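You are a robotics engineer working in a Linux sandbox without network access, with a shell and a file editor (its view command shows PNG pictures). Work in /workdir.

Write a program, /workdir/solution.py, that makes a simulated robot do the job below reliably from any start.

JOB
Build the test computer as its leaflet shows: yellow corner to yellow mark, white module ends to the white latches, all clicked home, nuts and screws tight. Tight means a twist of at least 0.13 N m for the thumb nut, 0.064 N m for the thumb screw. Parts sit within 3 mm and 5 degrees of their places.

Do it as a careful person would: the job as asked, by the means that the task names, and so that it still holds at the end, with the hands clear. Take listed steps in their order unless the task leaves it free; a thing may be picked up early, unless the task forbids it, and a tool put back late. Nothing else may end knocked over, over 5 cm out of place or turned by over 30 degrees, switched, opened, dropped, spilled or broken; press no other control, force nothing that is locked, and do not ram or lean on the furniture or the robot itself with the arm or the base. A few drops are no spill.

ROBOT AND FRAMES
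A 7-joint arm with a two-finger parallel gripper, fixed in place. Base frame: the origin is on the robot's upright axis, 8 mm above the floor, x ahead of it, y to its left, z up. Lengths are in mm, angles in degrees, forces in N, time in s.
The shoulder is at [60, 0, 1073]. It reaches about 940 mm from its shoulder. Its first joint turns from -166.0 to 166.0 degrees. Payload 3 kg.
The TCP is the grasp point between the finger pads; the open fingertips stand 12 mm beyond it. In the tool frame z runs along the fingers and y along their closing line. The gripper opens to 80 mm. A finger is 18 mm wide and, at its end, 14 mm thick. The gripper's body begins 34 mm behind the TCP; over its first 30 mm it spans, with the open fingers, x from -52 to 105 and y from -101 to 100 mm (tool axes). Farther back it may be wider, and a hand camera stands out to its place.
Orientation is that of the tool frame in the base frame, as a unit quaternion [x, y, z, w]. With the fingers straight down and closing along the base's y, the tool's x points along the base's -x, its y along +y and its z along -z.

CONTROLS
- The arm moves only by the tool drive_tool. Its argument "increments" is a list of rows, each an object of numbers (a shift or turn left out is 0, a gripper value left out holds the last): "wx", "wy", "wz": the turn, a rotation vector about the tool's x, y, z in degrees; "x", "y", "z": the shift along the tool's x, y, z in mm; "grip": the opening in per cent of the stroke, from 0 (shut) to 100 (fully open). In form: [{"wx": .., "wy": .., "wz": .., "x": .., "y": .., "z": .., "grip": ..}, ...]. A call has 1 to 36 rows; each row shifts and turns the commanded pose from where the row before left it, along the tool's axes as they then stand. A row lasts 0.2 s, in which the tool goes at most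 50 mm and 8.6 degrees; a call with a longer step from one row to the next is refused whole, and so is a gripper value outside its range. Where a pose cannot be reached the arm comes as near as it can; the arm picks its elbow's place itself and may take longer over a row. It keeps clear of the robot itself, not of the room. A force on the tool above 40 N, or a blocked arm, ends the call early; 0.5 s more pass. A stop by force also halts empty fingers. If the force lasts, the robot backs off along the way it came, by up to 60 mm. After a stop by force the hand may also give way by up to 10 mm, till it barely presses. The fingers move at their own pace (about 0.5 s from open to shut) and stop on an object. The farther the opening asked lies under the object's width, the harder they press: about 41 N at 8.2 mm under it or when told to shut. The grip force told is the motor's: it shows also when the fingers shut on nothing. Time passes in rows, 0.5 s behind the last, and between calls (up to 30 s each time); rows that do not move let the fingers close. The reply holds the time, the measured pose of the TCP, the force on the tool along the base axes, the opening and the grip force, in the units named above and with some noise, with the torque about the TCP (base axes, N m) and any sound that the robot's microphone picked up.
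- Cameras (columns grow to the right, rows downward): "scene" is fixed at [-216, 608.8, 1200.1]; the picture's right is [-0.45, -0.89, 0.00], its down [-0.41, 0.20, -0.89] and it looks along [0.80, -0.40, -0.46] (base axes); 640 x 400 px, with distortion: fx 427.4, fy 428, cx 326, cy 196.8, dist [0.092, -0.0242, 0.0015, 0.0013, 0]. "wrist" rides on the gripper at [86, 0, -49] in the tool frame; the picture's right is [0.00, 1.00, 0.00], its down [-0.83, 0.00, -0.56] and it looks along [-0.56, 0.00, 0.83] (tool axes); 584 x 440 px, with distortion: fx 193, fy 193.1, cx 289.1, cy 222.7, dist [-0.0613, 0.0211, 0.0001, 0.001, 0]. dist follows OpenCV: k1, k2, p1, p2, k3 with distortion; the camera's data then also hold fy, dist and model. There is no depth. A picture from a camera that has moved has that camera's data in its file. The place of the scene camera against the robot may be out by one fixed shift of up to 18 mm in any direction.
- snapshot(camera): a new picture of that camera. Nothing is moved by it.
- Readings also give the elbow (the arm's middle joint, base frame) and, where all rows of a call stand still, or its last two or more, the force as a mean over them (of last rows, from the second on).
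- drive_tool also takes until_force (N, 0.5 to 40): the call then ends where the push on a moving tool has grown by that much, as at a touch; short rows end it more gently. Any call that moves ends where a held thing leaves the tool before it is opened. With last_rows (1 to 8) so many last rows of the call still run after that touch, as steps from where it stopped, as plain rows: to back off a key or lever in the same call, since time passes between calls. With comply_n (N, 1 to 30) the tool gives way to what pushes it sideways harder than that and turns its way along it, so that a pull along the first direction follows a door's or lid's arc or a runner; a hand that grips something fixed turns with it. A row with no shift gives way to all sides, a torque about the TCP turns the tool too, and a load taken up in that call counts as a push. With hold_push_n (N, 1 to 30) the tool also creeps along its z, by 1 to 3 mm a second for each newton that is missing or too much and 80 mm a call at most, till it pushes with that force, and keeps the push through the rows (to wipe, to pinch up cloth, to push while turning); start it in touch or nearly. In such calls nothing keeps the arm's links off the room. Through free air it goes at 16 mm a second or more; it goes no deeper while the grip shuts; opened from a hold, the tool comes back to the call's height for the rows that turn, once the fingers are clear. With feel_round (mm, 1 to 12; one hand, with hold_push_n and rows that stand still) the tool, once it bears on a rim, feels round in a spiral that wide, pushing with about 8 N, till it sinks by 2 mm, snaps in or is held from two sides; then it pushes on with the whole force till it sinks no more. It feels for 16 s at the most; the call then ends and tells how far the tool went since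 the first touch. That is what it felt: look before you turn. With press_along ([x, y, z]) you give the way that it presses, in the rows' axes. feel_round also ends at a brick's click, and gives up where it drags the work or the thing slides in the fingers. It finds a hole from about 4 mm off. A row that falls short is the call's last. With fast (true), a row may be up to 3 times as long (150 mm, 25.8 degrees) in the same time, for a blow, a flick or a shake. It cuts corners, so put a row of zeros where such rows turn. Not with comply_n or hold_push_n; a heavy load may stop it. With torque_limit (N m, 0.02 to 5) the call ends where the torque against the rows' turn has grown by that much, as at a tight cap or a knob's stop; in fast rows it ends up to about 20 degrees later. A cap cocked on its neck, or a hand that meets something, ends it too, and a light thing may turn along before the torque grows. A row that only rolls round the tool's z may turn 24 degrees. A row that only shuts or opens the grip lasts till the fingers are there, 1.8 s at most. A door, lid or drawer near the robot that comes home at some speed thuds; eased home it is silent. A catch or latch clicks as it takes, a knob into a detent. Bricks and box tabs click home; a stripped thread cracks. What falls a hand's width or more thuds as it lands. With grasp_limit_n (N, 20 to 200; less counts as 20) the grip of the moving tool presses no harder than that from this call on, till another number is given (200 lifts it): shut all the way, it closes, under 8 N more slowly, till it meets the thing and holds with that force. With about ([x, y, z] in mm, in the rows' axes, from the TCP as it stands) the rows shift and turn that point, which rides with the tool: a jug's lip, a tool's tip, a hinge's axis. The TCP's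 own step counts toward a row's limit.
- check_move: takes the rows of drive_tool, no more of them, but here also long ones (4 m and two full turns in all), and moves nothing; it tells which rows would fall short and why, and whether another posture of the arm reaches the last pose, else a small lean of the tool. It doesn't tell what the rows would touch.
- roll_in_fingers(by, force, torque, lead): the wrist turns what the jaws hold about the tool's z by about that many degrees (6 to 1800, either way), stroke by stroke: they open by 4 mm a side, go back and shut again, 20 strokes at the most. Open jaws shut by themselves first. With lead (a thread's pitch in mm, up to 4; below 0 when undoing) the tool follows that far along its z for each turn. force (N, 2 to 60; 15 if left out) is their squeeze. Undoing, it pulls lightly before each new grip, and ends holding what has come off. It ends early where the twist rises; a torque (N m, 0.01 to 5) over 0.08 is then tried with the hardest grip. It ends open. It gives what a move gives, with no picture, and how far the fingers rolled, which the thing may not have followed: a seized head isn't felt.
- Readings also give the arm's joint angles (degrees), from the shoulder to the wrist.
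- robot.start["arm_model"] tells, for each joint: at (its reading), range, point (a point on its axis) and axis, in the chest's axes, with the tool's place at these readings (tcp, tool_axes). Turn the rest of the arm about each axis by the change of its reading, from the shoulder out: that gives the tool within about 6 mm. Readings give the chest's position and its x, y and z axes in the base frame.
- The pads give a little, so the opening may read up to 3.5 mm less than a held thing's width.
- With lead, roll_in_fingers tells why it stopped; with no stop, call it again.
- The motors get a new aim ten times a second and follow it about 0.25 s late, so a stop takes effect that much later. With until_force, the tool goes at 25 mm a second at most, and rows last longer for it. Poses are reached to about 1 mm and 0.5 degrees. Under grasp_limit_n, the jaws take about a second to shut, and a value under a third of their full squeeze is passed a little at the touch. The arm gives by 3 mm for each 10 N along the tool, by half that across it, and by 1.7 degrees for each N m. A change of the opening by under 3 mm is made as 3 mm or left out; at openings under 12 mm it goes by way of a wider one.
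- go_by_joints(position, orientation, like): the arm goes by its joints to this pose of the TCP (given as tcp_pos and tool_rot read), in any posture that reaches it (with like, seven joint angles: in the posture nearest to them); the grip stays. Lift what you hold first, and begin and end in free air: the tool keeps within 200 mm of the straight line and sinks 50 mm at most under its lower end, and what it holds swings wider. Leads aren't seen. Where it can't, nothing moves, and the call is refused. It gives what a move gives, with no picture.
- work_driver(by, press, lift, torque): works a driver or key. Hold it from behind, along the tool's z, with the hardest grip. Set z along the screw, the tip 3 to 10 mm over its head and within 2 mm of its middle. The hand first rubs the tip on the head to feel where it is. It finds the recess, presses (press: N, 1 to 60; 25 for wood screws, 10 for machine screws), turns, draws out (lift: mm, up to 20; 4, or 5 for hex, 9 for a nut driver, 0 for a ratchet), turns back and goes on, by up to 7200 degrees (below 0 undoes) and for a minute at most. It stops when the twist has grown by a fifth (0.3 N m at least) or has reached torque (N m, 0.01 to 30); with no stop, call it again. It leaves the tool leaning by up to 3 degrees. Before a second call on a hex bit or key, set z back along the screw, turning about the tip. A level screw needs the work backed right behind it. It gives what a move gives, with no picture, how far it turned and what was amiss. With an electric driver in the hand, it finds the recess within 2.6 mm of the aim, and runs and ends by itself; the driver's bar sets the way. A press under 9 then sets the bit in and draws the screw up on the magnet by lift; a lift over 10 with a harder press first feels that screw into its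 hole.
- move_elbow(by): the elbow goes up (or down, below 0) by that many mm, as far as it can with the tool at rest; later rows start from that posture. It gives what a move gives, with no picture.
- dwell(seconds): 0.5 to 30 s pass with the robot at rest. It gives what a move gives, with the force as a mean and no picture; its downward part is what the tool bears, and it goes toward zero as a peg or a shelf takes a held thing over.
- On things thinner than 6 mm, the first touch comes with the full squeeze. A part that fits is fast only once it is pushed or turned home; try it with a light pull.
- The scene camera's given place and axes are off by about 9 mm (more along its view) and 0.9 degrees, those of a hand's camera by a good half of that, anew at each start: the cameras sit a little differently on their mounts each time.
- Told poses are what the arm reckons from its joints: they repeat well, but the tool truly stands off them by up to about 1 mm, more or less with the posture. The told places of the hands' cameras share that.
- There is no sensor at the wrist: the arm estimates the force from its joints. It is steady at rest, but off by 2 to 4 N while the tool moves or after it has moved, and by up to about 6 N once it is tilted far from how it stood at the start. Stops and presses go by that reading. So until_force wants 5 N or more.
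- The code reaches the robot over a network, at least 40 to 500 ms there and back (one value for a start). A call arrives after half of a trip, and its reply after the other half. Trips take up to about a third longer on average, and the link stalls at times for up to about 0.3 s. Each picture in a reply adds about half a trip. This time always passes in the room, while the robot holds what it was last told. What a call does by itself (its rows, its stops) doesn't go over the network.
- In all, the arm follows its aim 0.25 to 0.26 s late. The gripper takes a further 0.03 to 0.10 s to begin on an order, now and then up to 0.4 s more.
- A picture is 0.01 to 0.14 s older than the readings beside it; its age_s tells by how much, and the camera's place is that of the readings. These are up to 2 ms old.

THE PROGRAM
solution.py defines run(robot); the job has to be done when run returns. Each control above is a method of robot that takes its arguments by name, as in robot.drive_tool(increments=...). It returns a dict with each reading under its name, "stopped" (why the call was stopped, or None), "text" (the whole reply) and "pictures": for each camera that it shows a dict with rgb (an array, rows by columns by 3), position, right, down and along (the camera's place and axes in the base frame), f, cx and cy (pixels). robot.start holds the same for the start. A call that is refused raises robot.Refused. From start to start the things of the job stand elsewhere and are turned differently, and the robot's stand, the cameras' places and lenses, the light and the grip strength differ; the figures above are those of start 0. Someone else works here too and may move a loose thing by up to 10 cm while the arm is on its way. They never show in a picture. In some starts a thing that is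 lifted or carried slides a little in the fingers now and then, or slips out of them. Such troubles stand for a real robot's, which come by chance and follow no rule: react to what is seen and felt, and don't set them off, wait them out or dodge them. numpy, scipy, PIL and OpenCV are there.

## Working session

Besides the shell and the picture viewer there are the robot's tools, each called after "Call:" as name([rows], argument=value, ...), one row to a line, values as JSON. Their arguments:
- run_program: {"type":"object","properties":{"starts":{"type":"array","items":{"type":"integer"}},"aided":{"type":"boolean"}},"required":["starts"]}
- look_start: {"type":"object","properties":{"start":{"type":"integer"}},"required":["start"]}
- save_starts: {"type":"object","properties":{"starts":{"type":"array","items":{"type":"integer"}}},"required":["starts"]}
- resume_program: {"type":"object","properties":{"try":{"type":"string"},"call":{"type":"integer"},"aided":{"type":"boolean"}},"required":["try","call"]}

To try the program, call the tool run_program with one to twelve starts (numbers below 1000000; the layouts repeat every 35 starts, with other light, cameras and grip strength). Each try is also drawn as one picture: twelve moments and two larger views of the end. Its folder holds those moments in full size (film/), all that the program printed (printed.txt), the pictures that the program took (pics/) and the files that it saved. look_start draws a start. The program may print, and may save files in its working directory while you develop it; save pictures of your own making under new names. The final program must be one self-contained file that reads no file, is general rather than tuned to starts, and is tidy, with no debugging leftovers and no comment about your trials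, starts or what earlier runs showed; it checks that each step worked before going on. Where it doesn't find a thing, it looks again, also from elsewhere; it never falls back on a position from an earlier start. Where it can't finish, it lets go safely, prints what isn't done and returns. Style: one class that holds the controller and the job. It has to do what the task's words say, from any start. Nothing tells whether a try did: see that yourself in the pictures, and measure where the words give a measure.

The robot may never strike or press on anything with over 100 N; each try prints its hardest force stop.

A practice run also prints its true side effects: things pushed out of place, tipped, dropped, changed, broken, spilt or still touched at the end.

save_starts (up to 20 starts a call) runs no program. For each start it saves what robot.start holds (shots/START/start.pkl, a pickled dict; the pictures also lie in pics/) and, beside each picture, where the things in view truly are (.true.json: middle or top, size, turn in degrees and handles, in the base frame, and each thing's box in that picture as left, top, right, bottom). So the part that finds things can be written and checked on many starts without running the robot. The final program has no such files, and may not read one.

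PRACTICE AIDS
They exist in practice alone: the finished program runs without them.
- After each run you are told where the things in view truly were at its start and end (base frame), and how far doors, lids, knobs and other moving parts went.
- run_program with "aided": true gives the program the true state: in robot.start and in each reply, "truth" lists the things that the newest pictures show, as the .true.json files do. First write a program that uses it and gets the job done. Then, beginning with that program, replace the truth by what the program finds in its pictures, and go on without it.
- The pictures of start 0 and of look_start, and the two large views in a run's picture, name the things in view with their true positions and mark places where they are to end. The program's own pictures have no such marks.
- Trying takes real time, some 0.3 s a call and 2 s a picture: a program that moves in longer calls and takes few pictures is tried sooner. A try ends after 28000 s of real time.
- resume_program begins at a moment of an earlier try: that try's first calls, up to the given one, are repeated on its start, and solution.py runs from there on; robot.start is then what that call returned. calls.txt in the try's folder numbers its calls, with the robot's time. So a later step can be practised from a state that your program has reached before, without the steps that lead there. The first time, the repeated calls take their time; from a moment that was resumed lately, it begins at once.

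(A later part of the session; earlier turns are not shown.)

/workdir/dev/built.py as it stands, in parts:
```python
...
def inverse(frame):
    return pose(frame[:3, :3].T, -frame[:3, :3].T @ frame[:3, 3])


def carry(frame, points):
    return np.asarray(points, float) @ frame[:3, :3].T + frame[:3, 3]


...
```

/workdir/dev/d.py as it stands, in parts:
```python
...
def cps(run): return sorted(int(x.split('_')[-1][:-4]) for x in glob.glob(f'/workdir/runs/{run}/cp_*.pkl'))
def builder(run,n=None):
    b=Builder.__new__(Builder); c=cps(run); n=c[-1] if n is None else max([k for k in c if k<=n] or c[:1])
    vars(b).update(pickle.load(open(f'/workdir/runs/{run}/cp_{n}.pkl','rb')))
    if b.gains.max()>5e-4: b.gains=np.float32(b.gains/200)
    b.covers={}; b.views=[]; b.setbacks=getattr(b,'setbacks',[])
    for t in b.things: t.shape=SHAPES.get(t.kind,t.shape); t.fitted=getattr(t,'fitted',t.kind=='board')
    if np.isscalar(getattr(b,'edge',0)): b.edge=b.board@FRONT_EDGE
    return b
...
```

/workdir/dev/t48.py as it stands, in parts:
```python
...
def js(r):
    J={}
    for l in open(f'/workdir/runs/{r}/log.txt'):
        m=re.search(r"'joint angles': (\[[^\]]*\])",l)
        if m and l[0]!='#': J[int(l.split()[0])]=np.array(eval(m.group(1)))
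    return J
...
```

View /workdir/v/a.png

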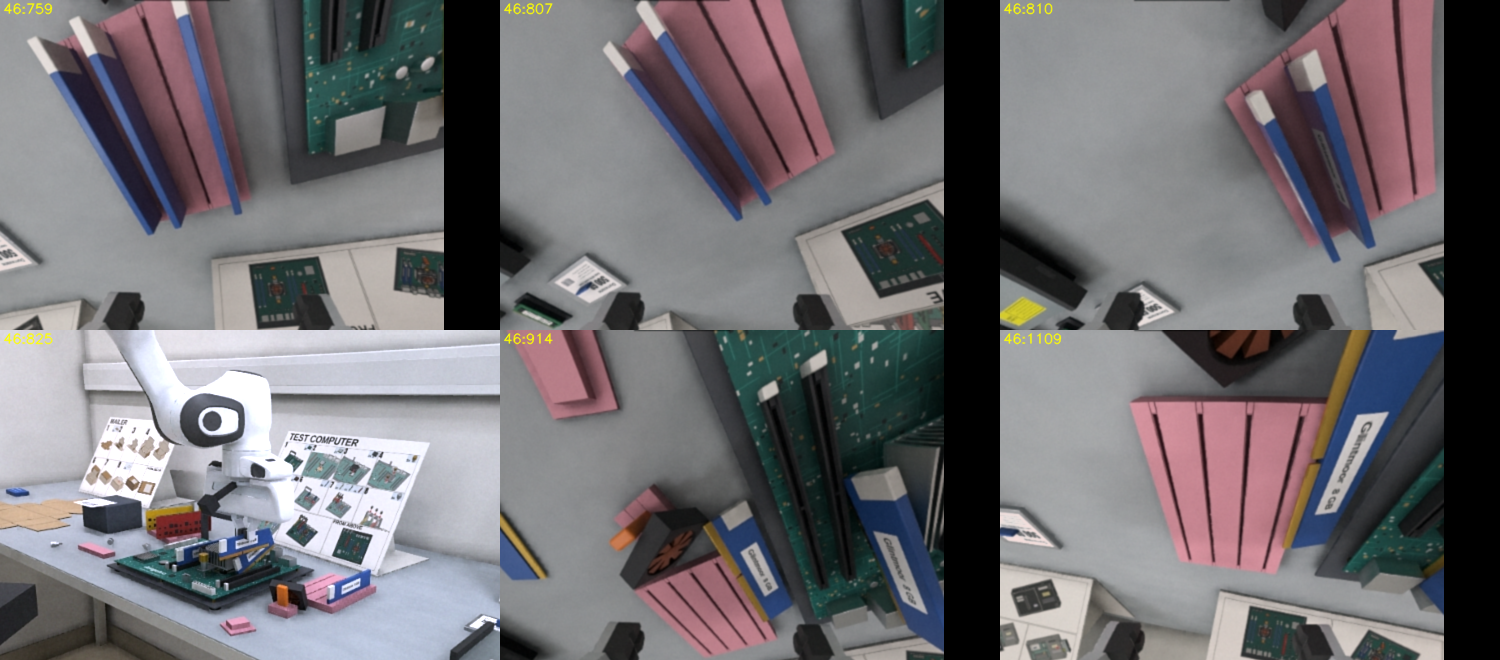

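```bash
cd /workdir/dev; export OMP_NUM_THREADS=1 OPENBLAS_NUM_THREADS=1; cat > t51.py <<'E'
from d import *
import re,os
for d in sorted(glob.glob('/workdir/runs/0[23]*_start*')):
    run=d.split('/')[-1]
    if not os.path.exists(d+'/log.txt') or not cps(run): continue
    L=open(d+'/log.txt').read().split('\n'); b=None; plan='';tc=0
    for i,l in enumerate(L):
        if ' PLAN ' in l: plan=l.split('PLAN')[1][:22]
        if ' closed ' in l and l[0]=='#': tc=float(l.split()[2][2:]); pc=[x for x in L[:i] if 'tcp_pos' in x][-1]
        if l[:1].isdigit() and 'left the tool' in l:
            try: b=b or builder(run)
            except Exception as e: break
            P=lambda l: carry(inverse(b.board),eval(re.search(r"'tcp_pos': (\[[^\]]*\])",l).group(1)))
            nxt=[x for x in L[i:i+90] if ' close ' in x][:2]
            print(run,l.split()[0],plan,'from',np.round(P(pc)),'at',np.round(P(l)),'dt %.0f'%(float(re.search(r"'t': ([\d.]*)",l).group(1))-tc),'|',[re.sub(r' +',' ',x.split('close')[1])[-48:] for x in nxt[-1:]])
E
python3 t51.py
```

```text
030_start1 313  thumb nut move 159 [- from [135. 185.  -9.] at [-357.  -59.  107.] dt 8 | ['nut 2.18 [-387.4 8.2 -13.9] ypr [-4.2 88.5 86.5]']
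030_start1 615  memory module fit 48  from [286. 112.  26.] at [286. 112.  86.] dt 3 | ['ule 1.07 [260.4 108.7 -16. ] ypr [ 7.5 -0. -0. ]']
030_start23 212  heat sink fit 33 [ 0. from [-448.  -86.   10.] at [-328.  -14.  125.] dt 6 | ['0.46 [-445.8 -18.1 -45.9] ypr [177.9 -7.9 -10.9]']
030_start4 114  heat sink fit 30 [ 0. from [408.  47.   9.] at [408.  47.  69.] dt 3 | ['sink 0.26 [-179.7 -49.1 28.6] ypr [92.9 5.6 2.9]']
030_start4 397  thumb nut fit 65 [-7. from [-385. -150.   -6.] at [-386. -150.   20.] dt 1 | ['35 [-360.9 -153.5 -12.8] ypr [ -2.6 88.1 -175.3]']
030_start4 629  memory module fit 50  from [241.  84.  26.] at [241.  83.  85.] dt 3 | ['odule 0.96 [292.6 89.4 -16.4] ypr [ 6.3 -0. 0. ]']
030_start6 281  thumb nut move 107 [- from [283. 174.  -7.] at [282. 175.  53.] dt 3 | ['1.54 [332.3 135.5 -13.7] ypr [ 47.5 87.2 -102.1]']
030_start6 818  network card move 180 from [-302. -174.   -8.] at [-432. -179.   32.] dt 10 | ['4.08 [-390.5 -160.2 -17.7] ypr [-31. -86.5 91.5]']
030_start9 186  thumb nut fit 125 [-7 from [462. -92.  -6.] at [462. -91.  55.] dt 4 | ['ut 0.81 [404.5 -83.3 -12.9] ypr [78.6 73.1 97.7]']
034_start36 201  thumb nut fit 86 [-7. from [445. -50.  -6.] at [379. -33. 112.] dt 6 | ['1.36 [-314.5 -149.7 -12.8] ypr [-11.1 89. 179.7]']
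034_start36 1375  boot stick fit 23 [ 0 from [ 357. -129.   23.] at [  55. -100.   87.] dt 11 | ['k 0.93 [ 77.1 -133.7 4.8] ypr [-172.9 -1.2 91.1]']
034_start42 174  thumb nut move 116 [- from [210. -66.  -9.] at [-310. -122.   95.] dt 8 | ['1.02 [-254.3 -42.5 -14. ] ypr [ 92.7 82.8 -93.4]']
034_start42 203  thumb nut move 182 [- from [-269.  -47.   -6.] at [-40.   4. 111.] dt 9 | ['t 1.94 [196.9 -51.9 -13.3] ypr [143. 88.2 179.7]']
035_start45 1001  thumb screw fit 100 [ from [-219.  -24.   -6.] at [-220.  -24.   19.] dt 2 | ['0.95 [-230.4 181.5 -11.3] ypr [-41.9 44.3 161.7]']
035_start49 76  processor fit 69 [ 0. from [218. -82.   2.] at [64. -7. 94.] dt 5 | ['sor 0.04 [217.8 -81.5 -14.3] ypr [-24.5 0. -0.4]']
036_start46 1639  memory module move 17 from [346. -83.  -6.] at [346. -84.  53.] dt 3 | ['ule 1.01 [206.2 54.7 -7.2] ypr [ -1.2 72. 179.2]']
036_start46 2538  memory module move 14 from [ 380. -113.   -9.] at [ 379. -113.   15.] dt 1 | ['le 1.09 [206.2 54.6 -6.7] ypr [ -1.4 71.2 179. ]']
036_start46 3513  memory module move 20 from [356. -62.  -7.] at [355. -66. 111.] dt 4 | ['ule 1.04 [206.2 54.6 -7.2] ypr [ -0.9 72. 179.5]']
036_start46 3924  memory module move 15 from [ 379. -114.   -6.] at [ 333. -122.  113.] dt 4 | ['d 1.52 [-274.8 137.9 -15.9] ypr [-13. -3.7 -0.1]']
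036_start47 700  network card move 414 from [-192. -151.   -6.] at [-193. -150.   20.] dt 2 | ['d 1.09 [-157.8 84.1 -3.5] ypr [ -5.5 -76.6 12. ]']
036_start47 743  network card move 450 from [-188. -148.   -7.] at [-188. -148.   38.] dt 3 | [' 1.6 [-128.9 -130.5 -17.8] ypr [ -4.3 -86. 88.3]']
036_start48 782  memory module move 44 from [ 182. -149.   -7.] at [ 182. -150.   18.] dt 1 | [' memory module 0.0 False']
036_start50 1101  memory module move 15 from [346. -10.  -9.] at [ 385. -190.   31.] dt 8 | ['dule 0.0 [283. 138.6 -22. ] ypr [170.6 0.9 -0.1]']
036_start53 112  heat sink move 128 [- from [399. 188.   8.] at [399. 188.  68.] dt 3 | ['ink 2.7 [398.8 185.1 -21.7] ypr [-132.9 -0. 0. ]']
036_start53 759  memory module fit 30  from [287. 146.  26.] at [287. 146.  51.] dt 2 | ['dule 1.76 [209.3 146.8 -16.2] ypr [-0.6 0. -0. ]']
036_start53 971  network card fit 74 [ from [-306.   77.   32.] at [-233.   74.  141.] dt 5 | ['d 3.99 [-307.6 69. -8.1] ypr [-130.2 -90. 144.4]']
036_start53 1032  sound card move 530 [ from [-261.  147.    9.] at [-232.  143.  122.] dt 5 | ['4.42 [-403.4 -160.9 -17.9] ypr [-24. -86.1 90.3]']
036_start54 539  sound card move 484 [ from [-342.  146.   -2.] at [-342.  146.   58.] dt 3 | ['d 1.9 [-328. 100.7 -7.9] ypr [ 75. -87.1 -100.5]']
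036_start54 890  thumb screw fit 67 [- from [-381. -139.   -5.] at [-322.   -7.  138.] dt 87 | ['crew 1.27 [-375.2 -18.5 3.4] ypr [128. -0. 180.]']
036_start57 1474  thumb screw fit 66 [- from [-232.  191.   -5.] at [-129.  139.  110.] dt 172 | ['crew 0.57 [-64.9 268. 9.4] ypr [ 91.3 7.2 166.9]']
```

```bash
cd /workdir; cat > dev/M.sh <<'E'
#!/bin/bash
# M.sh RUN [from to]: only lines with trouble, and the one after
python3 /workdir/dev/L.py "$@" | sed -E 's/\[[a-z_, ]*\]//g; s/ cp[0-9]+$//; s/the force on the tool passed its limit at/LIM/; s/\(the readings are from after the stop\)//; s/row [0-9]+: //' | grep -A1 -E '!|FAILED|SHOVE|GIVE' | grep -v '^--' | cut -c1-${W:-300}
E
chmod +x dev/M.sh; for r in 47 48 50; do echo "== $r"; dev/M.sh 036_start$r | head -42; done
```

```text
== 47
24:scene 0.53 [ 7.6 12.9 1. ] ypr [-0.7 0.2 -0. ] 60:STOCK  69:cpu2.61@263,-132,-9 FIT68(0,0,11;0,0,180)->55,-5 h3.55 c36.3/37.5 <thud> 80:! TEST DROP 
90:cpu0.11@182,86,-0 108:cpu0.08@-266,-193,-22 154:cpu0.22@32,189,-2 163:cpu0.09@61,106,7 163:FAILED the cpu was not found 172:mod0.88@228,4,-16 FIT30(0,0,42;-90,0,180)->-7,-5 h5.5 c5.5/6 <snap> 200:p0e(0.7,-0.4,-0.8) I4.0(-0.5,0.2,0.2)z-0.6
221:mod1.42@203,1,-16 FIT30(0,0,42;-90,0,180)->117,-5 h5.29 c5.5/6 <snap> 250:p0e(0.5,-0.1,-0.6) I3.91(-0.0,0.2,0.1)z-0.5
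367:gfx1.67@-209,126,-16 FIT96(-6,0,58;-90,0,180)->-58,45 h1.2 c13.6/13.5 <thud> 380:! TEST DROP 
390:snd1.21@-298,136,-16 FIT31(0,0,55;-90,0,180)->-138,45 h1.01 c1.5/1.6 <snap> 417:p0e(0.8,0.1,-0.2) I2.12(-0.0,0.1,0.2)z-0.2
438:gfx1.2@-164,134,-2 447:gfx1.21@-163,124,-1 456:net4.09@-284,-110,-13 456:SHOVE gfx 129 [ 0. -46.] 3 [-199. 221.1 17.9] ypr [179.8 -3. 176.2]
471:net4.47@-284,-110,-13 480:gfx1.29@-158,84,-4 480:SHOVE net 96 [ 33. -33.] 78 [-339.3 -54.7 0.9] ypr [ -54.7 -0.5 -170.7]
495:net4.37@-254,-137,-18 505:gfx1.04@-158,84,-4 505:SHOVE net 39 [46. 0.] 4 [-387.8 -153.5 -5.4] ypr [ -0.3 -0.1 171.5]
520:net4.3@-213,-134,-18 530:gfx1.12@-158,84,-4 530:SHOVE net 40 [46. 0.] 46 [-317.1 -143.8 -2.1] ypr [ -89.7 0.6 -171.1]
545:net4.74@-174,-128,-18 554:gfx1.09@-158,84,-3 554:SHOVE net 269 [-44. -12.] 65 [-191.6 -66.1 0.7] ypr [ 12.9 -0.6 -170.4]
569:net4.47@-188,-134,-18 578:net4.77@-188,-134,-18 588:gfx1.11@-158,84,-3 588:SHOVE net 217 [-44. 12.] 42 [-133.2 -172.1 1.2] ypr [ -15.7 1.2 -166.7]
603:net4.25@-190,-134,-18 612:net4.75@-190,-133,-18 621:gfx1.12@-158,84,-3 621:SHOVE net 221 [-44. 12.] 54 [-110.2 -198.9 -2.3] ypr [ -94.8 0.3 -172.6]
636:net1.35@-224,-123,-17 645:gfx1.08@-158,84,-3 645:SHOVE net 108 [-46. 0.] 59 [-200.9 -147.7 10.8] ypr [ 90.5 -20.5 -172.3]
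660:net3.67@-200,-130,-18 669:net4.78@-201,-130,-18 679:gfx1.12@-158,84,-3 679:SHOVE net 39 [46. 0.] 62 [-305.9 -185.6 -1.6] ypr [ -0.4 0.1 172.1]
694:net1.63@-175,-182,-18 MOVE414(-11,20,26;-105,0,-90)->133,-163 h1.53 c51.9/52.9 700:! the held thing left the tool
711:net3.46@-169,-124,-18 720:gfx1.09@-158,84,-4 720:SHOVE net 39 [46. 0.] 48 [-294. -150.1 -2.4] ypr [-90. 0.1 171.9]
735:net1.24@-134,-185,-18 MOVE450(-7,56,30;75,0,90)->133,-163 h0.62 c45.1/45.9 743:! the held thing left the tool <thud, thud, thud, thud>
754:gfx1.16@-158,84,-3 763:net1.6@-129,-130,-18 763:SHOVE gfx 133 [ 0. -46.] 75 [-204.7 216.7 22.3] ypr [-167.9 13.5 172.9]
778:gfx1.26@-156,44,-0 787:net4.91@-129,-133,-18 787:SHOVE gfx 164 [ 0. -46.] 78 [-190.3 95.2 32.6] ypr [-168.4 19.7 -158.5]
803:gfx1.47@-155,6,-5 812:net4.9@-129,-133,-18 812:SHOVE gfx 144 [ 0. -46.] 77 [-189. 55.6 24.5] ypr [-174.7 8.7 -163.9]
828:gfx1.76@-155,-23,-9 837:net4.9@-129,-133,-18 837:SHOVE gfx 126 [ 0. -46.] 70 [-194.6 99.3 28.1] ypr [-179.9 9.7 150.1]
854:gfx1.27@-155,-65,-9 863:net4.69@-130,-135,-18 863:SHOVE gfx 107 [ 0. 46.] 58 [-224. -152.8 9.5] ypr [-89.5 -1.4 172.9]
878:gfx1.43@-155,-63,-9 888:gfx2.11@-155,-62,-9 897:net4.75@-130,-135,-18 897:SHOVE gfx 107 [ 0. 46.] 9 [-188.8 -138.3 7.2] ypr [ -0. 3.7 -172.1]
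913:gfx1.58@-155,-62,-9 922:gfx2.02@-155,-62,-9 931:net4.98@-130,-135,-18 931:SHOVE gfx 105 [ 0. 46.] 68 [-229.4 -149.5 10.6] ypr [ 90.4 -0.3 -172.2]
947:gfx1.14@-155,-60,-9 956:gfx1.97@-155,-60,-9 965:net4.77@-130,-135,-18 965:SHOVE gfx 486 [-33. 33.] 76 [-127.6 -104.6 27.9] ypr [ -47.8 -30. -151.1] 970:! the force on the tool changed by as much as was asked
981:net4.72@-130,-135,-18 990:gfx1.33@-155,-60,-9 1000:gfx1.98@-155,-60,-9 1000:SHOVE gfx 106 [ 0. 46.] 28 [-209.8 -147.6 7.5] ypr [-90.2 -0.4 173.4]
1015:net4.87@-130,-135,-18 1024:gfx1.44@-155,-60,-9 1034:gfx2.0@-155,-60,-9 1034:SHOVE gfx 109 [ 0. 46.] 23 [-189. -163.5 8.3] ypr [-179.9 -3.6 -171.8]
1049:net4.82@-130,-135,-18 1059:gfx1.56@-155,-60,-9 1068:gfx1.87@-155,-60,-9 1068:SHOVE gfx 109 [ 0. 46.] 55 [-188.3 -112.6 10.2] ypr [179.7 -5. 172.6]
1083:net4.64@-130,-135,-18 1093:gfx1.5@-155,-60,-9 1102:gfx1.99@-155,-60,-9 1102:SHOVE gfx 110 [ 0. 46.] 56 [-188.6 -113. 11.5] ypr [ 0.2 5. -171. ]
1117:net4.69@-130,-135,-18 1126:gfx1.46@-155,-60,-9 1135:gfx1.85@-155,-60,-9 1135:SHOVE gfx 109 [ 0. 46.] 3 [-188.9 -153.2 6.7] ypr [ 0. 3.1 172. ]
1150:net4.68@-130,-135,-18 1160:gfx1.54@-155,-57,-9 1169:gfx1.93@-155,-57,-9 1169:SHOVE gfx 484 [-33. 33.] 34 [-139.4 -117.5 17.9] ypr [ -43.1 -31.4 -154.2] 1174:! the force on the tool changed by as much as was asked
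1185:net4.76@-130,-135,-18 1194:gfx1.37@-155,-57,-9 1203:gfx1.96@-155,-57,-9 1203:SHOVE gfx 109 [ 0. 46.] 36 [-213.5 -145.7 8.8] ypr [ 91.7 -0.8 -171.9]
1218:net4.55@-130,-135,-18 1227:gfx1.49@-155,-56,-9 1236:gfx2.02@-155,-56,-9 1236:SHOVE gfx 109 [ 0. 46.] 43 [-188.1 -169.6 9.5] ypr [ -0.1 5.9 172.8]
1251:net4.74@-130,-135,-18 1261:gfx1.51@-155,-56,-9 1270:gfx2.04@-155,-56,-9 1270:SHOVE gfx 497 [-33. 33.] 60 [-136.1 -104.6 21.2] ypr [141.9 33.6 155.6] 1276:! the force on the tool changed by as much as was asked
1287:net4.66@-130,-135,-18 1296:gfx1.37@-155,-56,-9 1305:gfx1.99@-155,-56,-9 1305:SHOVE gfx 105 [ 0. 46.] 76 [-233.2 -143.1 11.4] ypr [-90.1 -1.3 172.2]
1311:FAILED too many tries; last mishap: stopped in the force on the tool changed by as much as was asked; t 1320:screw1.48@-336,-37,-15 MOVE157(-6,0,19;0,90,0)->-245,-127 h1.24 c12.8/13.8 <thud> 1331:! TEST DROP 
1341:screw1.15@-62,-147,3 1350:screw1.31@-62,-147,3 1359:screw0.59@-79,-137,-15 1377:screw0.46@-83,-143,-15 1386:screw0.65@-212,-192,3 1395:screw0.52@-213,-192,3 1405:screw0.13@-114,-195,-14 1414:screw1.27@-320,-52,-15 1424:screw1.23@-320,-52,-15 MOVE298(-6,-0,19;90,55,90)->-245,-127 h1.35 c12.8/18.
1515:screw1.18@-64,-145,3 1524:screw0.07@-302,-60,-11 1542:screw0.9@-116,-84,31 1551:screw0.92@-229,35,2 1560:screw0.5@-230,44,-5 1569:screw0.47@-84,-143,-14 1578:screw1.24@-64,-145,4 1587:screw1.3@-64,-145,3 1587:FAILED the screw cannot be reached 1597:stick1.51@343,-118,-16 FIT30(0,0,40;180,0,180)
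1638:END [[('cpu', (55.0, -5.0, 4.0))], , , , , [('net', (-98.0, 45.0, 3.0)), ('gfx', (-58.0, 45.0, 3.0))],
== 48
535:mod0.9@301,32,-16 FIT30(0,0,42;-90,0,180)->-7,-5 h5.97 c5.3/6 <thud> 546:! TEST DROP 
556:mod2.19@207,26,-19 565:mod1.11@207,25,-19 565:SHOVE mod 47 [ 0. -46.] 20 [191.9 88.5 -4.1] ypr [ 0.6 -0.5 172. ] 569:! the force on the tool changed by as much as was asked
580:mod1.1@207,25,-19 580:SHOVE mod 55 [ 0. -46.] 79 [193.8 149.6 0.3] ypr [178.7 -1.5 172. ]
595:mod2.58@207,-16,-19 595:SHOVE mod 44 [ 0. -46.] 70 [191.5 103.9 -0.5] ypr [ 0. -0.5 -171.8]
610:mod2.13@207,-58,-19 610:SHOVE mod 42 [ 0. -46.] 79 [191.7 66.5 -0. ] ypr [ -0.1 -0.7 -172. ]
625:mod1.58@223,30,-16 FIT30(0,0,42;-90,0,180)->-7,-5 h6.01 c5.3/6 <snap> 651:p0e(-0.1,0.5,-0.4) I4.29(-0.7,0.0,0.3)z1.2
672:mod0.99@249,31,-16 FIT31(0,0,42;-90,0,180)->117,-5 h6.17 c5.3/6 683:! TEST DROP 
693:mod0.69@203,-95,3 702:mod0.26@158,-106,4 720:mod0.87@276,31,-16 FIT31(0,0,42;-90,0,180)->117,-5 h6.06 c5.3/6 <snap> 746:p0e(0.1,0.7,-0.0) 757:BOARD MOVED [-0.9 0.2 0. ] ypr [-0. -0. 0.] I2.86(0.6,0.1,0.0)z1.2
767:mod0.72@160,-98,3 776:mod3.35@163,-99,-17 MOVE442(-12,-52,19;-105,0,-90)->259,-174 h4.99 c36.9/38 782:! the held thing left the tool
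793:mod3.66@161,-95,-19 793:SHOVE mod 294 [-23. -40.] 41 [214.2 -81.6 2.8] ypr [ 150.1 -16. -171.3]
809:mod0.0@None 827:mod0.68@249,46,-22 FIT30(0,0,42;90,0,180)->-29,-5 h3.62 c5.7/6 835:SLID10.8,8.6,-2.3 839:ERR-11.9,-8.8,-1.3 843:ERR-11.7,-9.4,-1.0 853:p0e(0.4,-0.2,4.7) 856:SLID-11.6,-8.9,-0.4 861:ERR-11.9,-8.4,1.1 869:p0e(0.4,-2.1,6.3) 872:SLID-11.2,-8.1,-1.4 876:ERR-11.5,-8.0,0.5 886:p0e(0.7,-
938:mod0.0@None 957:mod0.0@225,42,-22 966:mod0.0@300,32,-21 1011:mod2.32@-450,-106,-22 FIT30(0,0,42;90,0,180)->-29,-5 h3.0 c5.3/6 1022:ERR-1.9,-14.3,-0.4 1026:ERR-11.6,-9.1,-0.6 1030:ERR-12.0,-9.2,-0.6 1041:p0e(0.3,-0.7,5.0) 1044:ERR-11.6,-8.9,-1.6 1048:ERR-11.8,-9.2,-1.2 1058:p0e(-0.1,-1.4,5.0) 106
1163:mod4.36@-461,-97,-19 MOVE392(-10,0,19;90,0,90)->-479,-168 h4.94 c36.9/38 <thud> 1174:! TEST DROP 
1184:mod4.38@-464,-117,-18 1193:mod4.24@-464,-117,-18 1193:SHOVE mod 89 [ 40. -23.] 63 [-545.8 -53.7 9.3] ypr [-173.9 -7.1 158.5]
1210:mod0.0@-449,-106,-21 1228:mod0.33@157,-106,3 1273:mod0.36@157,-105,3 1282:mod4.3@-430,-138,-19 MOVE218(-12,-2,19;-105,0,-90)->-479,-168 h3.04 c36.9/38
1412:mod0.0@-481,-170,-18 1430:mod0.0@-480,-170,-18 1440:mod0.33@204,-100,3 1485:mod0.29@205,-114,3 1485:FAILED the mod was not found 1494:gfx1.45@-239,80,-16 FIT34(-6,0,53;-90,0,180)->-58,45 h1.23 c14.1/13.5 1510:ERR-1.7,-0.3,-0.8 <snap> 1520:p0e(-0.6,0.0,-0.1) I1.91(0.1,-0.6,-0.1)z0.7
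1541:net1.63@-284,80,-16 FIT69(0,0,49;-90,0,180)->-98,45 h0.63 c1.1/1.6 <snap> 1568:p0e(0.1,0.6,-0.5) I2.43(0.1,0.0,0.1)z1.7
1687:screw1.01@-284,-34,3 MOVE263(-9,0,9;0,35,0)->-275,-144 h1.0 c15.6/13.8 1698:ERR5.5,-0.3,4.1 1701:! TEST DROP 
1711:screw1.15@-192,-40,-15 MOVE160(-6,0,19;180,-90,0)->-197,-136 h0.87 c12.5/13.8 1723:SLID-1.0,-0.5,-0.1
1975:stick1.53@330,-108,-17 FIT35(0,0,40;180,0,180)->55,-100 h1.75 c8.7/8.4 1983:ERR-0.8,0.6,-1.8 <thud> 1986:! TEST DROP 
1996:stick1.22@235,-88,-22 2005:stick1.14@236,-87,-23 FIT35(0,0,40;0,0,180)->55,-100 h2.99 c9.1/8.4 2013:ERR-1.2,0.5,-1.7 2016:ERR-0.9,-0.1,-2.6 2019:ERR-1.3,-0.7,-2.6 <snap> 2030:p2e(0.5,0.0,0.7) I2.19(0.1,-0.0,0.8)z3.0
== 50
247:nut1.75@400,92,-13 MOVE188(-7,0,25;180,42,180)->180,-150 h2.14 c16.6/17.6 <thud> 258:! TEST DROP 
268:nut1.52@230,-98,-13 MOVE283(-6,2,15;-104,0,-90)->234,-118 h2.46 c29.5/30.0 <thud> 279:! TEST DROP 
289:nut1.95@296,-86,-13 298:nut1.93@296,-86,-13 MOVE277(-6,0,24;0,-76,180)->-240,-150 h2.82 c16.3/17.6 306:ERR1.7,-1.4,-0.0
803:mod1.82@283,124,-16 FIT31(0,0,42;90,0,180)->139,-5 h3.99 c5.4/6 814:! TEST DROP 
824:mod0.71@305,185,-18 833:mod0.39@286,141,-21 851:mod0.76@284,138,-22 860:mod1.64@285,137,-16 FIT30(0,0,42;90,0,180)->139,-5 h3.62 c5.4/6 868:ERR12.6,7.8,-0.1 872:ERR-8.4,-9.9,0.5 876:ERR-8.3,-10.3,0.3 887:p0e(-0.3,-0.7,5.9) 890:ERR-8.7,-10.0,-0.4 894:ERR-9.1,-9.9,-0.3 904:p0e(0.4,-1.7,5.5) 907:SL
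971:mod1.46@361,-30,-22 FIT30(0,0,42;-90,0,180)->139,-5 h3.93 c5.4/6 979:ERR-11.8,-5.8,0.4 983:ERR-8.5,-9.7,0.3 987:ERR-8.8,-9.7,0.9 997:p0e(0.6,-0.7,5.7) 1000:ERR-9.1,-10.0,-0.6 1004:ERR-8.9,-10.4,-0.6 1013:p0e(0.4,-2.3,5.4) 1016:ERR-9.0,-9.8,-1.0 1020:ERR-8.2,-9.6,-0.8 1030:p0e(0.5,0.0,4.8) 1033:S
1080:mod3.81@363,-16,-19 1091:mod3.24@363,-16,-18 MOVE159(-10,0,19;90,0,90)->378,-174 h5.2 c36.8/38 1101:! the held thing left the tool <thud, thud>
1111:mod0.0@373,-175,-13 1129:mod0.0@283,139,-22 1138:mod0.13@201,168,-18 1174:FAILED the mod was not found 1183:snd1.43@-345,122,-16 FIT30(0,0,55;-90,0,180)->-138,45 h1.05 c1.3/1.6 1194:! TEST DROP 
1205:gfx0.86@-259,148,-16 FIT31(-6,0,53;-90,0,180)->-58,45 h1.18 c16.9/13.5 1211:! the gfx was not gripped 
1222:net0.95@-301,135,-16 FIT31(0,0,49;-90,0,180)->-98,45 h1.49 c1.3/1.6 <snap> 1249:p0e(-0.4,-0.0,0.2) I2.54(-0.0,-0.4,0.1)z0.3
1270:snd0.03@-254,137,-16 1288:snd0.1@-261,128,-17 1297:snd0.27@-264,150,-15 1306:snd0.21@-255,130,-16 1351:snd1.17@-274,142,-9 1351:SHOVE snd 541 [-12. -44.] 59 [-271.1 227.5 53.5] ypr [ 68.6 -44.7 144.1]
1366:snd0.97@-322,99,-10 1375:snd1.95@-266,116,-7 MOVE657(15,78,54;180,-83,180)->449,-150 h1.76 c0.3/1.5
1586:screw1.69@-222,-21,-15 MOVE147(-8,0,17;180,-76,0)->-228,1 h1.81 c12.6/13.8 <thud> 1597:! TEST DROP 
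1607:screw1.21@-368,-133,3 MOVE250(-9,0,9;0,35,0)->-305,5 h1.35 c12.2/13.8 1615:ERR-6.1,-2.1,5.0 1618:SLID2.6,-0.1,3.9
1634:screw1.87@-314,2,-15 FIT71(-9,0,22;180,41,180)->-98,135 1636:! LIM 149 N 
1646:screw1.62@-314,2,-15 FIT130(-9,0,22;180,41,180)->-98,135 1648:! LIM 156 N 
1659:screw1.92@-296,47,3 1668:screw2.14@-296,47,3 MOVE248(-9,0,9;0,45,0)->-305,50 1670:! the arm fell short 
1681:screw1.64@-314,3,-15 FIT190(-9,0,22;180,41,180)->-98,135 1683:! LIM 136 N 
1693:screw2.15@-296,46,3 MOVE257(-9,0,9;0,35,0)->-305,50 1695:! LIM 68 N 
1705:screw1.65@-314,3,-15 MOVE145(-6,0,19;0,90,0)->-229,6 h1.47 c12.6/13.8 1716:ERR1.9,0.1,0.2
1787:screw1.93@-297,47,3 MOVE233(-9,0,9;0,35,0)->-304,1 h2.8 1792:! the force on the tool changed by as much as was asked
1802:screw1.98@-296,46,3 MOVE253(-9,0,9;0,35,0)->-304,1 h2.46 c11.8/13.8 1810:ERR1.8,0.1,0.5
1830:screw1.77@-297,2,-15 FIT68(-9,0,22;180,41,180)->-58,135 1832:! LIM 70 N 
1842:screw1.47@-298,2,-15 FIT127(-9,0,22;180,41,180)->-58,135 1844:! LIM 83 N 
1854:screw1.41@-298,2,-15 FIT187(-9,0,22;180,41,180)->-58,135 1856:! the arm fell short 
1859:! the arm fell short 
1870:screw1.58@-298,2,-15 MOVE132(-6,0,19;0,90,0)->-258,16 h1.69 c12.6/13.8
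1898:screw1.44@-258,18,-15 FIT68(-9,0,22;180,41,180)->-58,135 h2.09 1902:! LIM 40 N 
1913:screw1.54@-258,17,-15 FIT127(-9,0,22;180,41,180)->-58,135 h2.32 c12.6/13.5 1936:p2e(-0.1,0.2,4.8) r r T T I1.08(-0.0,-0.0,-1.5)z-0.4
1969:stick1.81@314,-152,-17 FIT34(0,0,40;180,0,180)->55,-100 h3.29 c8.7/8.4 <thud> 1980:! TEST DROP 
1990:stick1.45@176,-103,-21 1999:stick1.75@176,-103,-21 FIT42(0,0,40;180,0,180)->55,-100 h2.53 c8.2/8.4 <snap> 2021:! LIM 46 N  <pop>
2037:stick0.78@314,-59,-22 FIT34(0,0,40;0,0,180)->55,-100 h3.17 c8.2/8.4 2048:SLID1.2,-0.5,-1.5 <snap> 2062:p2e(0.5,-0.2,0.6) I2.41(0.6,-0.9,1.5)z1.8
```

```bash
cd /workdir; grep -E "^(163[3-7]|1648|1670|1695|1832|1902) " runs/036_start50/log.txt | sed -E "s/'stopped[^:]*': '[^']*',?//g" | cut -c1-330; cat src/c_models.py | sed -n '95,188p'
```

```text
1633 [2969] drive_tool {'increments': '16 rows grip 100.0'} -> {'t': 2808.2, 'tcp_pos': [197.0, 614.5, 843.5], 'force': [-0.4, -1.3, -1.0], 'mean force': [-0.11, -0.95, -1.86], 'ft_torque': [-0.3, -0.13, 0.19], 'opening': 79.8, 'grip_force': 0.1, 'joint angles': [92.4, 29.9, -12.3, 122.3, 24.8, 9.3, 27.8]}
1634 [2970] snapshot {'camera': 'wrist'} -> {}
1635 [2973] check_move {'increments': '22 rows grip None'} -> {'every row is in reach': ''}
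1636 [2976] drive_tool {'increments': '24 rows grip 34.375'} -> { 't': 2815.3, 'tcp_pos': [154.4, 590.2, 795.8], 'force': [-1.4, -3.4, -1.7], 'ft_torque': [0.21, -0.08, 0.27], 'opening': 28.1, 'grip_force': 0.0, 'joint angles': [113.3, 46.3, -23.6, 101.8, -33.6, 58.8, -45.4], 'stops so far': '1, the hardest at 149 N', }
1637 [2977] drive_tool {'increments': '2 rows grip None'} -> {'t': 2816.3, 'tcp_pos': [154.3, 590.4, 796.1], 'force': [-1.6, -3.5, -2.1], 'mean force': [-1.45, -3.44, -1.78], 'ft_torque': [0.19, -0.08, 0.33], 'opening': 28.1, 'grip_force': 0.1, 'joint angles': [113.2, 46.3, -23.6, 101.7, -33.6, 59.0, -45.6], 'stops so far': '1, 
1648 [2987] drive_tool {'increments': '24 rows grip 34.375'} -> { 't': 2830.8, 'tcp_pos': [156.2, 590.6, 796.1], 'force': [-1.0, -3.3, -0.8], 'ft_torque': [0.31, -0.11, 0.21], 'opening': 27.8, 'grip_force': 0.0, 'joint angles': [121.3, 49.7, -32.9, 102.0, -24.7, 56.4, -50.5], 'stops so far': '2, the hardest at 156 N', }
1670 [3016] drive_tool {'increments': '24 rows grip 34.75'} -> {'t': 2866.4, 'tcp_pos': [214.9, 609.6, 779.2], 'force': [-1.5, -9.8, 12.2], 'mean force': [-1.8, -10.44, 12.8], 'ft_torque': [1.73, 0.14, 0.14], 'opening': 28.2, 'grip_force': 0.1, 'joint angles': [94.3, 48.1, -10.3, 94.9, -39.9, 59.6, -41.1], 'stops so far': '2, th
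1695 [3054] drive_tool {'increments': '27 rows grip 34.75'} -> { 't': 2906.2, 'tcp_pos': [217.7, 596.5, 782.4], 'force': [-2.0, -1.4, -2.0], 'ft_torque': [0.25, -0.06, 0.16], 'opening': 28.1, 'grip_force': 0.0, 'joint angles': [112.1, 45.1, -32.6, 111.2, -24.3, 31.9, -67.5], 'stops so far': '4, the hardest at 156 N', }
1832 [3429] drive_tool {'increments': '22 rows grip 34.375'} -> { 't': 3272.8, 'tcp_pos': [177.1, 596.8, 780.7], 'force': [-2.7, -3.5, 0.0], 'mean force': [-7.83, -13.35, 22.68], 'ft_torque': [0.12, -0.17, 0.17], 'opening': 27.4, 'grip_force': 0.0, 'joint angles': [106.7, 54.6, -22.6, 86.4, -17.4, 72.3, -41.3], 'stops so far': '
1902 [3503] drive_tool {'increments': '11 rows grip None', 'until_force': 10} -> { 't': 3359.0, 'tcp_pos': [227.5, 568.5, 758.5], 'force': [-1.6, -2.0, -3.3], 'ft_torque': [-0.19, 0.01, 0.22], 'opening': 27.9, 'grip_force': 0.0, 'joint angles': [107.7, 56.3, -27.7, 91.8, -17.4, 66.6, -44.6], 'stops so far': '7, the hardest at 15
        ((492, 540), (92, 175), 20), ((525, 540), (-170, -95), 32), ((540, 1100), (-195, 400), 45),
        ((-570, -1100), (-195, 400), 55))], 25),
    "pedestal": make_shape([block((-330, 110), 510, (-600, -320), "any", False),
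                            rod(0, 0, 250, (-330, 80), "any", False), rod(-260, 190, 110, (-330, 600), "any", False)], 25),
    "joint": make_shape([rod(0, 0, 150, 130, "any", False)], 60),
}
BACKDROP = shift(0, 250, BENCH) @ turn(X, -26.8)
FRONT_EDGE = shift(0, -195, BENCH)
CRUISE = 115.0


# ---------------------------------------------------------------- the robot's build

def hand_shape(opening, cache={}):
    """Fingers, body, camera and wrist as boxes in the tool frame."""
    half = round(opening) / 2
    if half not in cache:
        solids = [block(width, (side * (half + inner), side * (half + outer)), z, "any", False)
                  for side in (-1, 1) for width, inner, outer, z in (
                      (18, 0, 14.5, (4, 12)), (18.5, 0, 16.5, (-1, 4)), (19, 0, 18.5, (-6, -1)),
                      (20, 3, 22, (-15, -6)), (21, 3, 26.5, (-34, -15)))]
        solids += [block(x, y, z, "any", False) for x, y, z in (
            (40, 202, (-52, -34)), (52, 204, (-75, -52)), (64, 208, (-126, -75)), ((-53, -20), 36, (-86, -42)),
            ((20, 80), 12, (-92, -56)), ((70, 95), 28, (-72, -34)), ((95, 100), 28, (-72, -41)),
            ((100, 105.5), 28, (-72, -48)), ((-85, -10), (-85, -10), (-150, -103)))]
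        cache[half] = make_shape(solids + [rod(0, 0, 96, (-262, -100), "any", False)], 60)
    return cache[half]


UPPER_ARM, FOREARM, ELBOW_OFFSET, WRIST_OFFSET, HAND_LENGTH = 316.0, 384.0, 82.5, 88.0, 207.0


def postures(tool, shoulder, limits):
    """The arm's postures for a tool pose, over a range of angles of its last joint."""
    last = np.radians(np.tile(np.arange(limits[6, 0] + 2, limits[6, 1], 1.0), 2))[:, None]
    branch = np.repeat([[1], [-1]], len(last) // 2, axis=0)
    x, y, z = tool[:3, :3].T
    outward, axis6 = np.sin(last) * y - np.cos(last) * x, np.sin(last) * x + np.cos(last) * y
    wrist = tool[:3, 3] - shoulder - HAND_LENGTH * z - WRIST_OFFSET * outward
    a, b = 2 * (UPPER_ARM * FOREARM - ELBOW_OFFSET ** 2), 2 * ELBOW_OFFSET * (UPPER_ARM + FOREARM)
    stretch = (norm(wrist) ** 2 - UPPER_ARM ** 2 - FOREARM ** 2 - 2 * ELBOW_OFFSET ** 2) / np.hypot(a, b)
    bend = (np.arctan2(b, a) + np.arccos(np.clip(stretch, -1, 1)))[:, None]
    along = UPPER_ARM * np.cos(bend) + ELBOW_OFFSET * np.sin(bend) + FOREARM
    across = ELBOW_OFFSET * (np.cos(bend) - 1) - UPPER_ARM * np.sin(bend)
    flat = wrist - axis6 * np.sum(wrist * axis6, 1, keepdims=True)
    cosine = along / norm(flat)[:, None]
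    axis5 = cosine * unit(flat) + branch * np.sqrt(np.maximum(1 - cosine ** 2, 0)) * np.cross(axis6, unit(flat))
    inward = (wrist - along * axis5) / across
    axis4, axis3 = np.cross(axis5, inward), np.cos(bend) * axis5 - np.sin(bend) * inward

    def angle(first, second, axis):
        return np.arctan2(np.sum(np.cross(first, second) * axis, 1), np.sum(first * second, 1))

    axis2 = unit(np.cross(Z, axis3))
    axis2 *= np.where(np.sum(axis2 * axis4, 1) < 0, -1, 1)[:, None]
    joints = np.degrees(np.column_stack([
        np.arctan2(-axis2[:, 0], axis2[:, 1]), angle(Z, axis3, axis2), angle(axis2, axis4, axis3), bend,
        angle(axis4, axis6, axis5), (angle(axis5, z, axis6) + 1.5) % (2 * np.pi) - 1.5, last]))
    slack = np.minimum(joints - limits[:, 0], limits[:, 1] - joints).min(1)
    real = (np.abs(stretch) < 1) & (np.abs(cosine[:, 0]) < 1) & (slack > 0)
    swivel = np.degrees(angle(unit(np.cross(Z, wrist)), axis4, unit(wrist)))
    elbow = UPPER_ARM * axis3 + ELBOW_OFFSET * np.cross(axis4, axis3)
    return Record(joints=joints[real], slack=slack[real], swivel=swivel[real],
                  wrist=wrist[real] + shoulder, elbow=elbow[real] + shoulder)


DOWNWARD = pose(np.diag([-1.0, 1.0, -1.0]))


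def from_polar(shoulder, values):
    """The tool pose for bearing, radius, height, sideward and inward lean, and roll."""
    bearing, radius, height, sideward, inward, roll = values
    return (shift(*shoulder[:2]) @ turn(Z, bearing) @ nudge([radius, 0, height, *np.radians([sideward, inward, 0])])
            @ DOWNWARD @ turn(Z, roll))


def to_polar(shoulder, tool, joints):
    """The reverse of from_polar, with the roll counted as the wrist's joints count it."""
    place = tool[:3, 3] - shoulder
    z = turn(Z, -heading(place))[:3, :3] @ tool[:3, 2]
    lean = unit(np.cross(z, Z)) * np.degrees(np.arccos(np.clip(-z[2], -1, 1)))
    roll = joints[6] + joints[4] * np.cos(np.radians(joints[5]))
    values = np.array([heading(place), norm(place[:2]), tool[2, 3], lean[0], lean[1], roll])
    values[5] += heading((inverse(from_polar(shoulder, values)) @ tool)[:, 0])
    return values


def subdivide(poses, stride, swing=7.8):
    """Evenly spaced poses from the first of the given ones through the others."""
    steps = []
    for start, end in zip(poses, poses[1:]):
        count = max(1, int(np.ceil(max(np.divide(apart(start, end), (stride, swing))))))
        steps += [between(start, end, (k + 1) / count) for k in range(count)]
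    return steps
```

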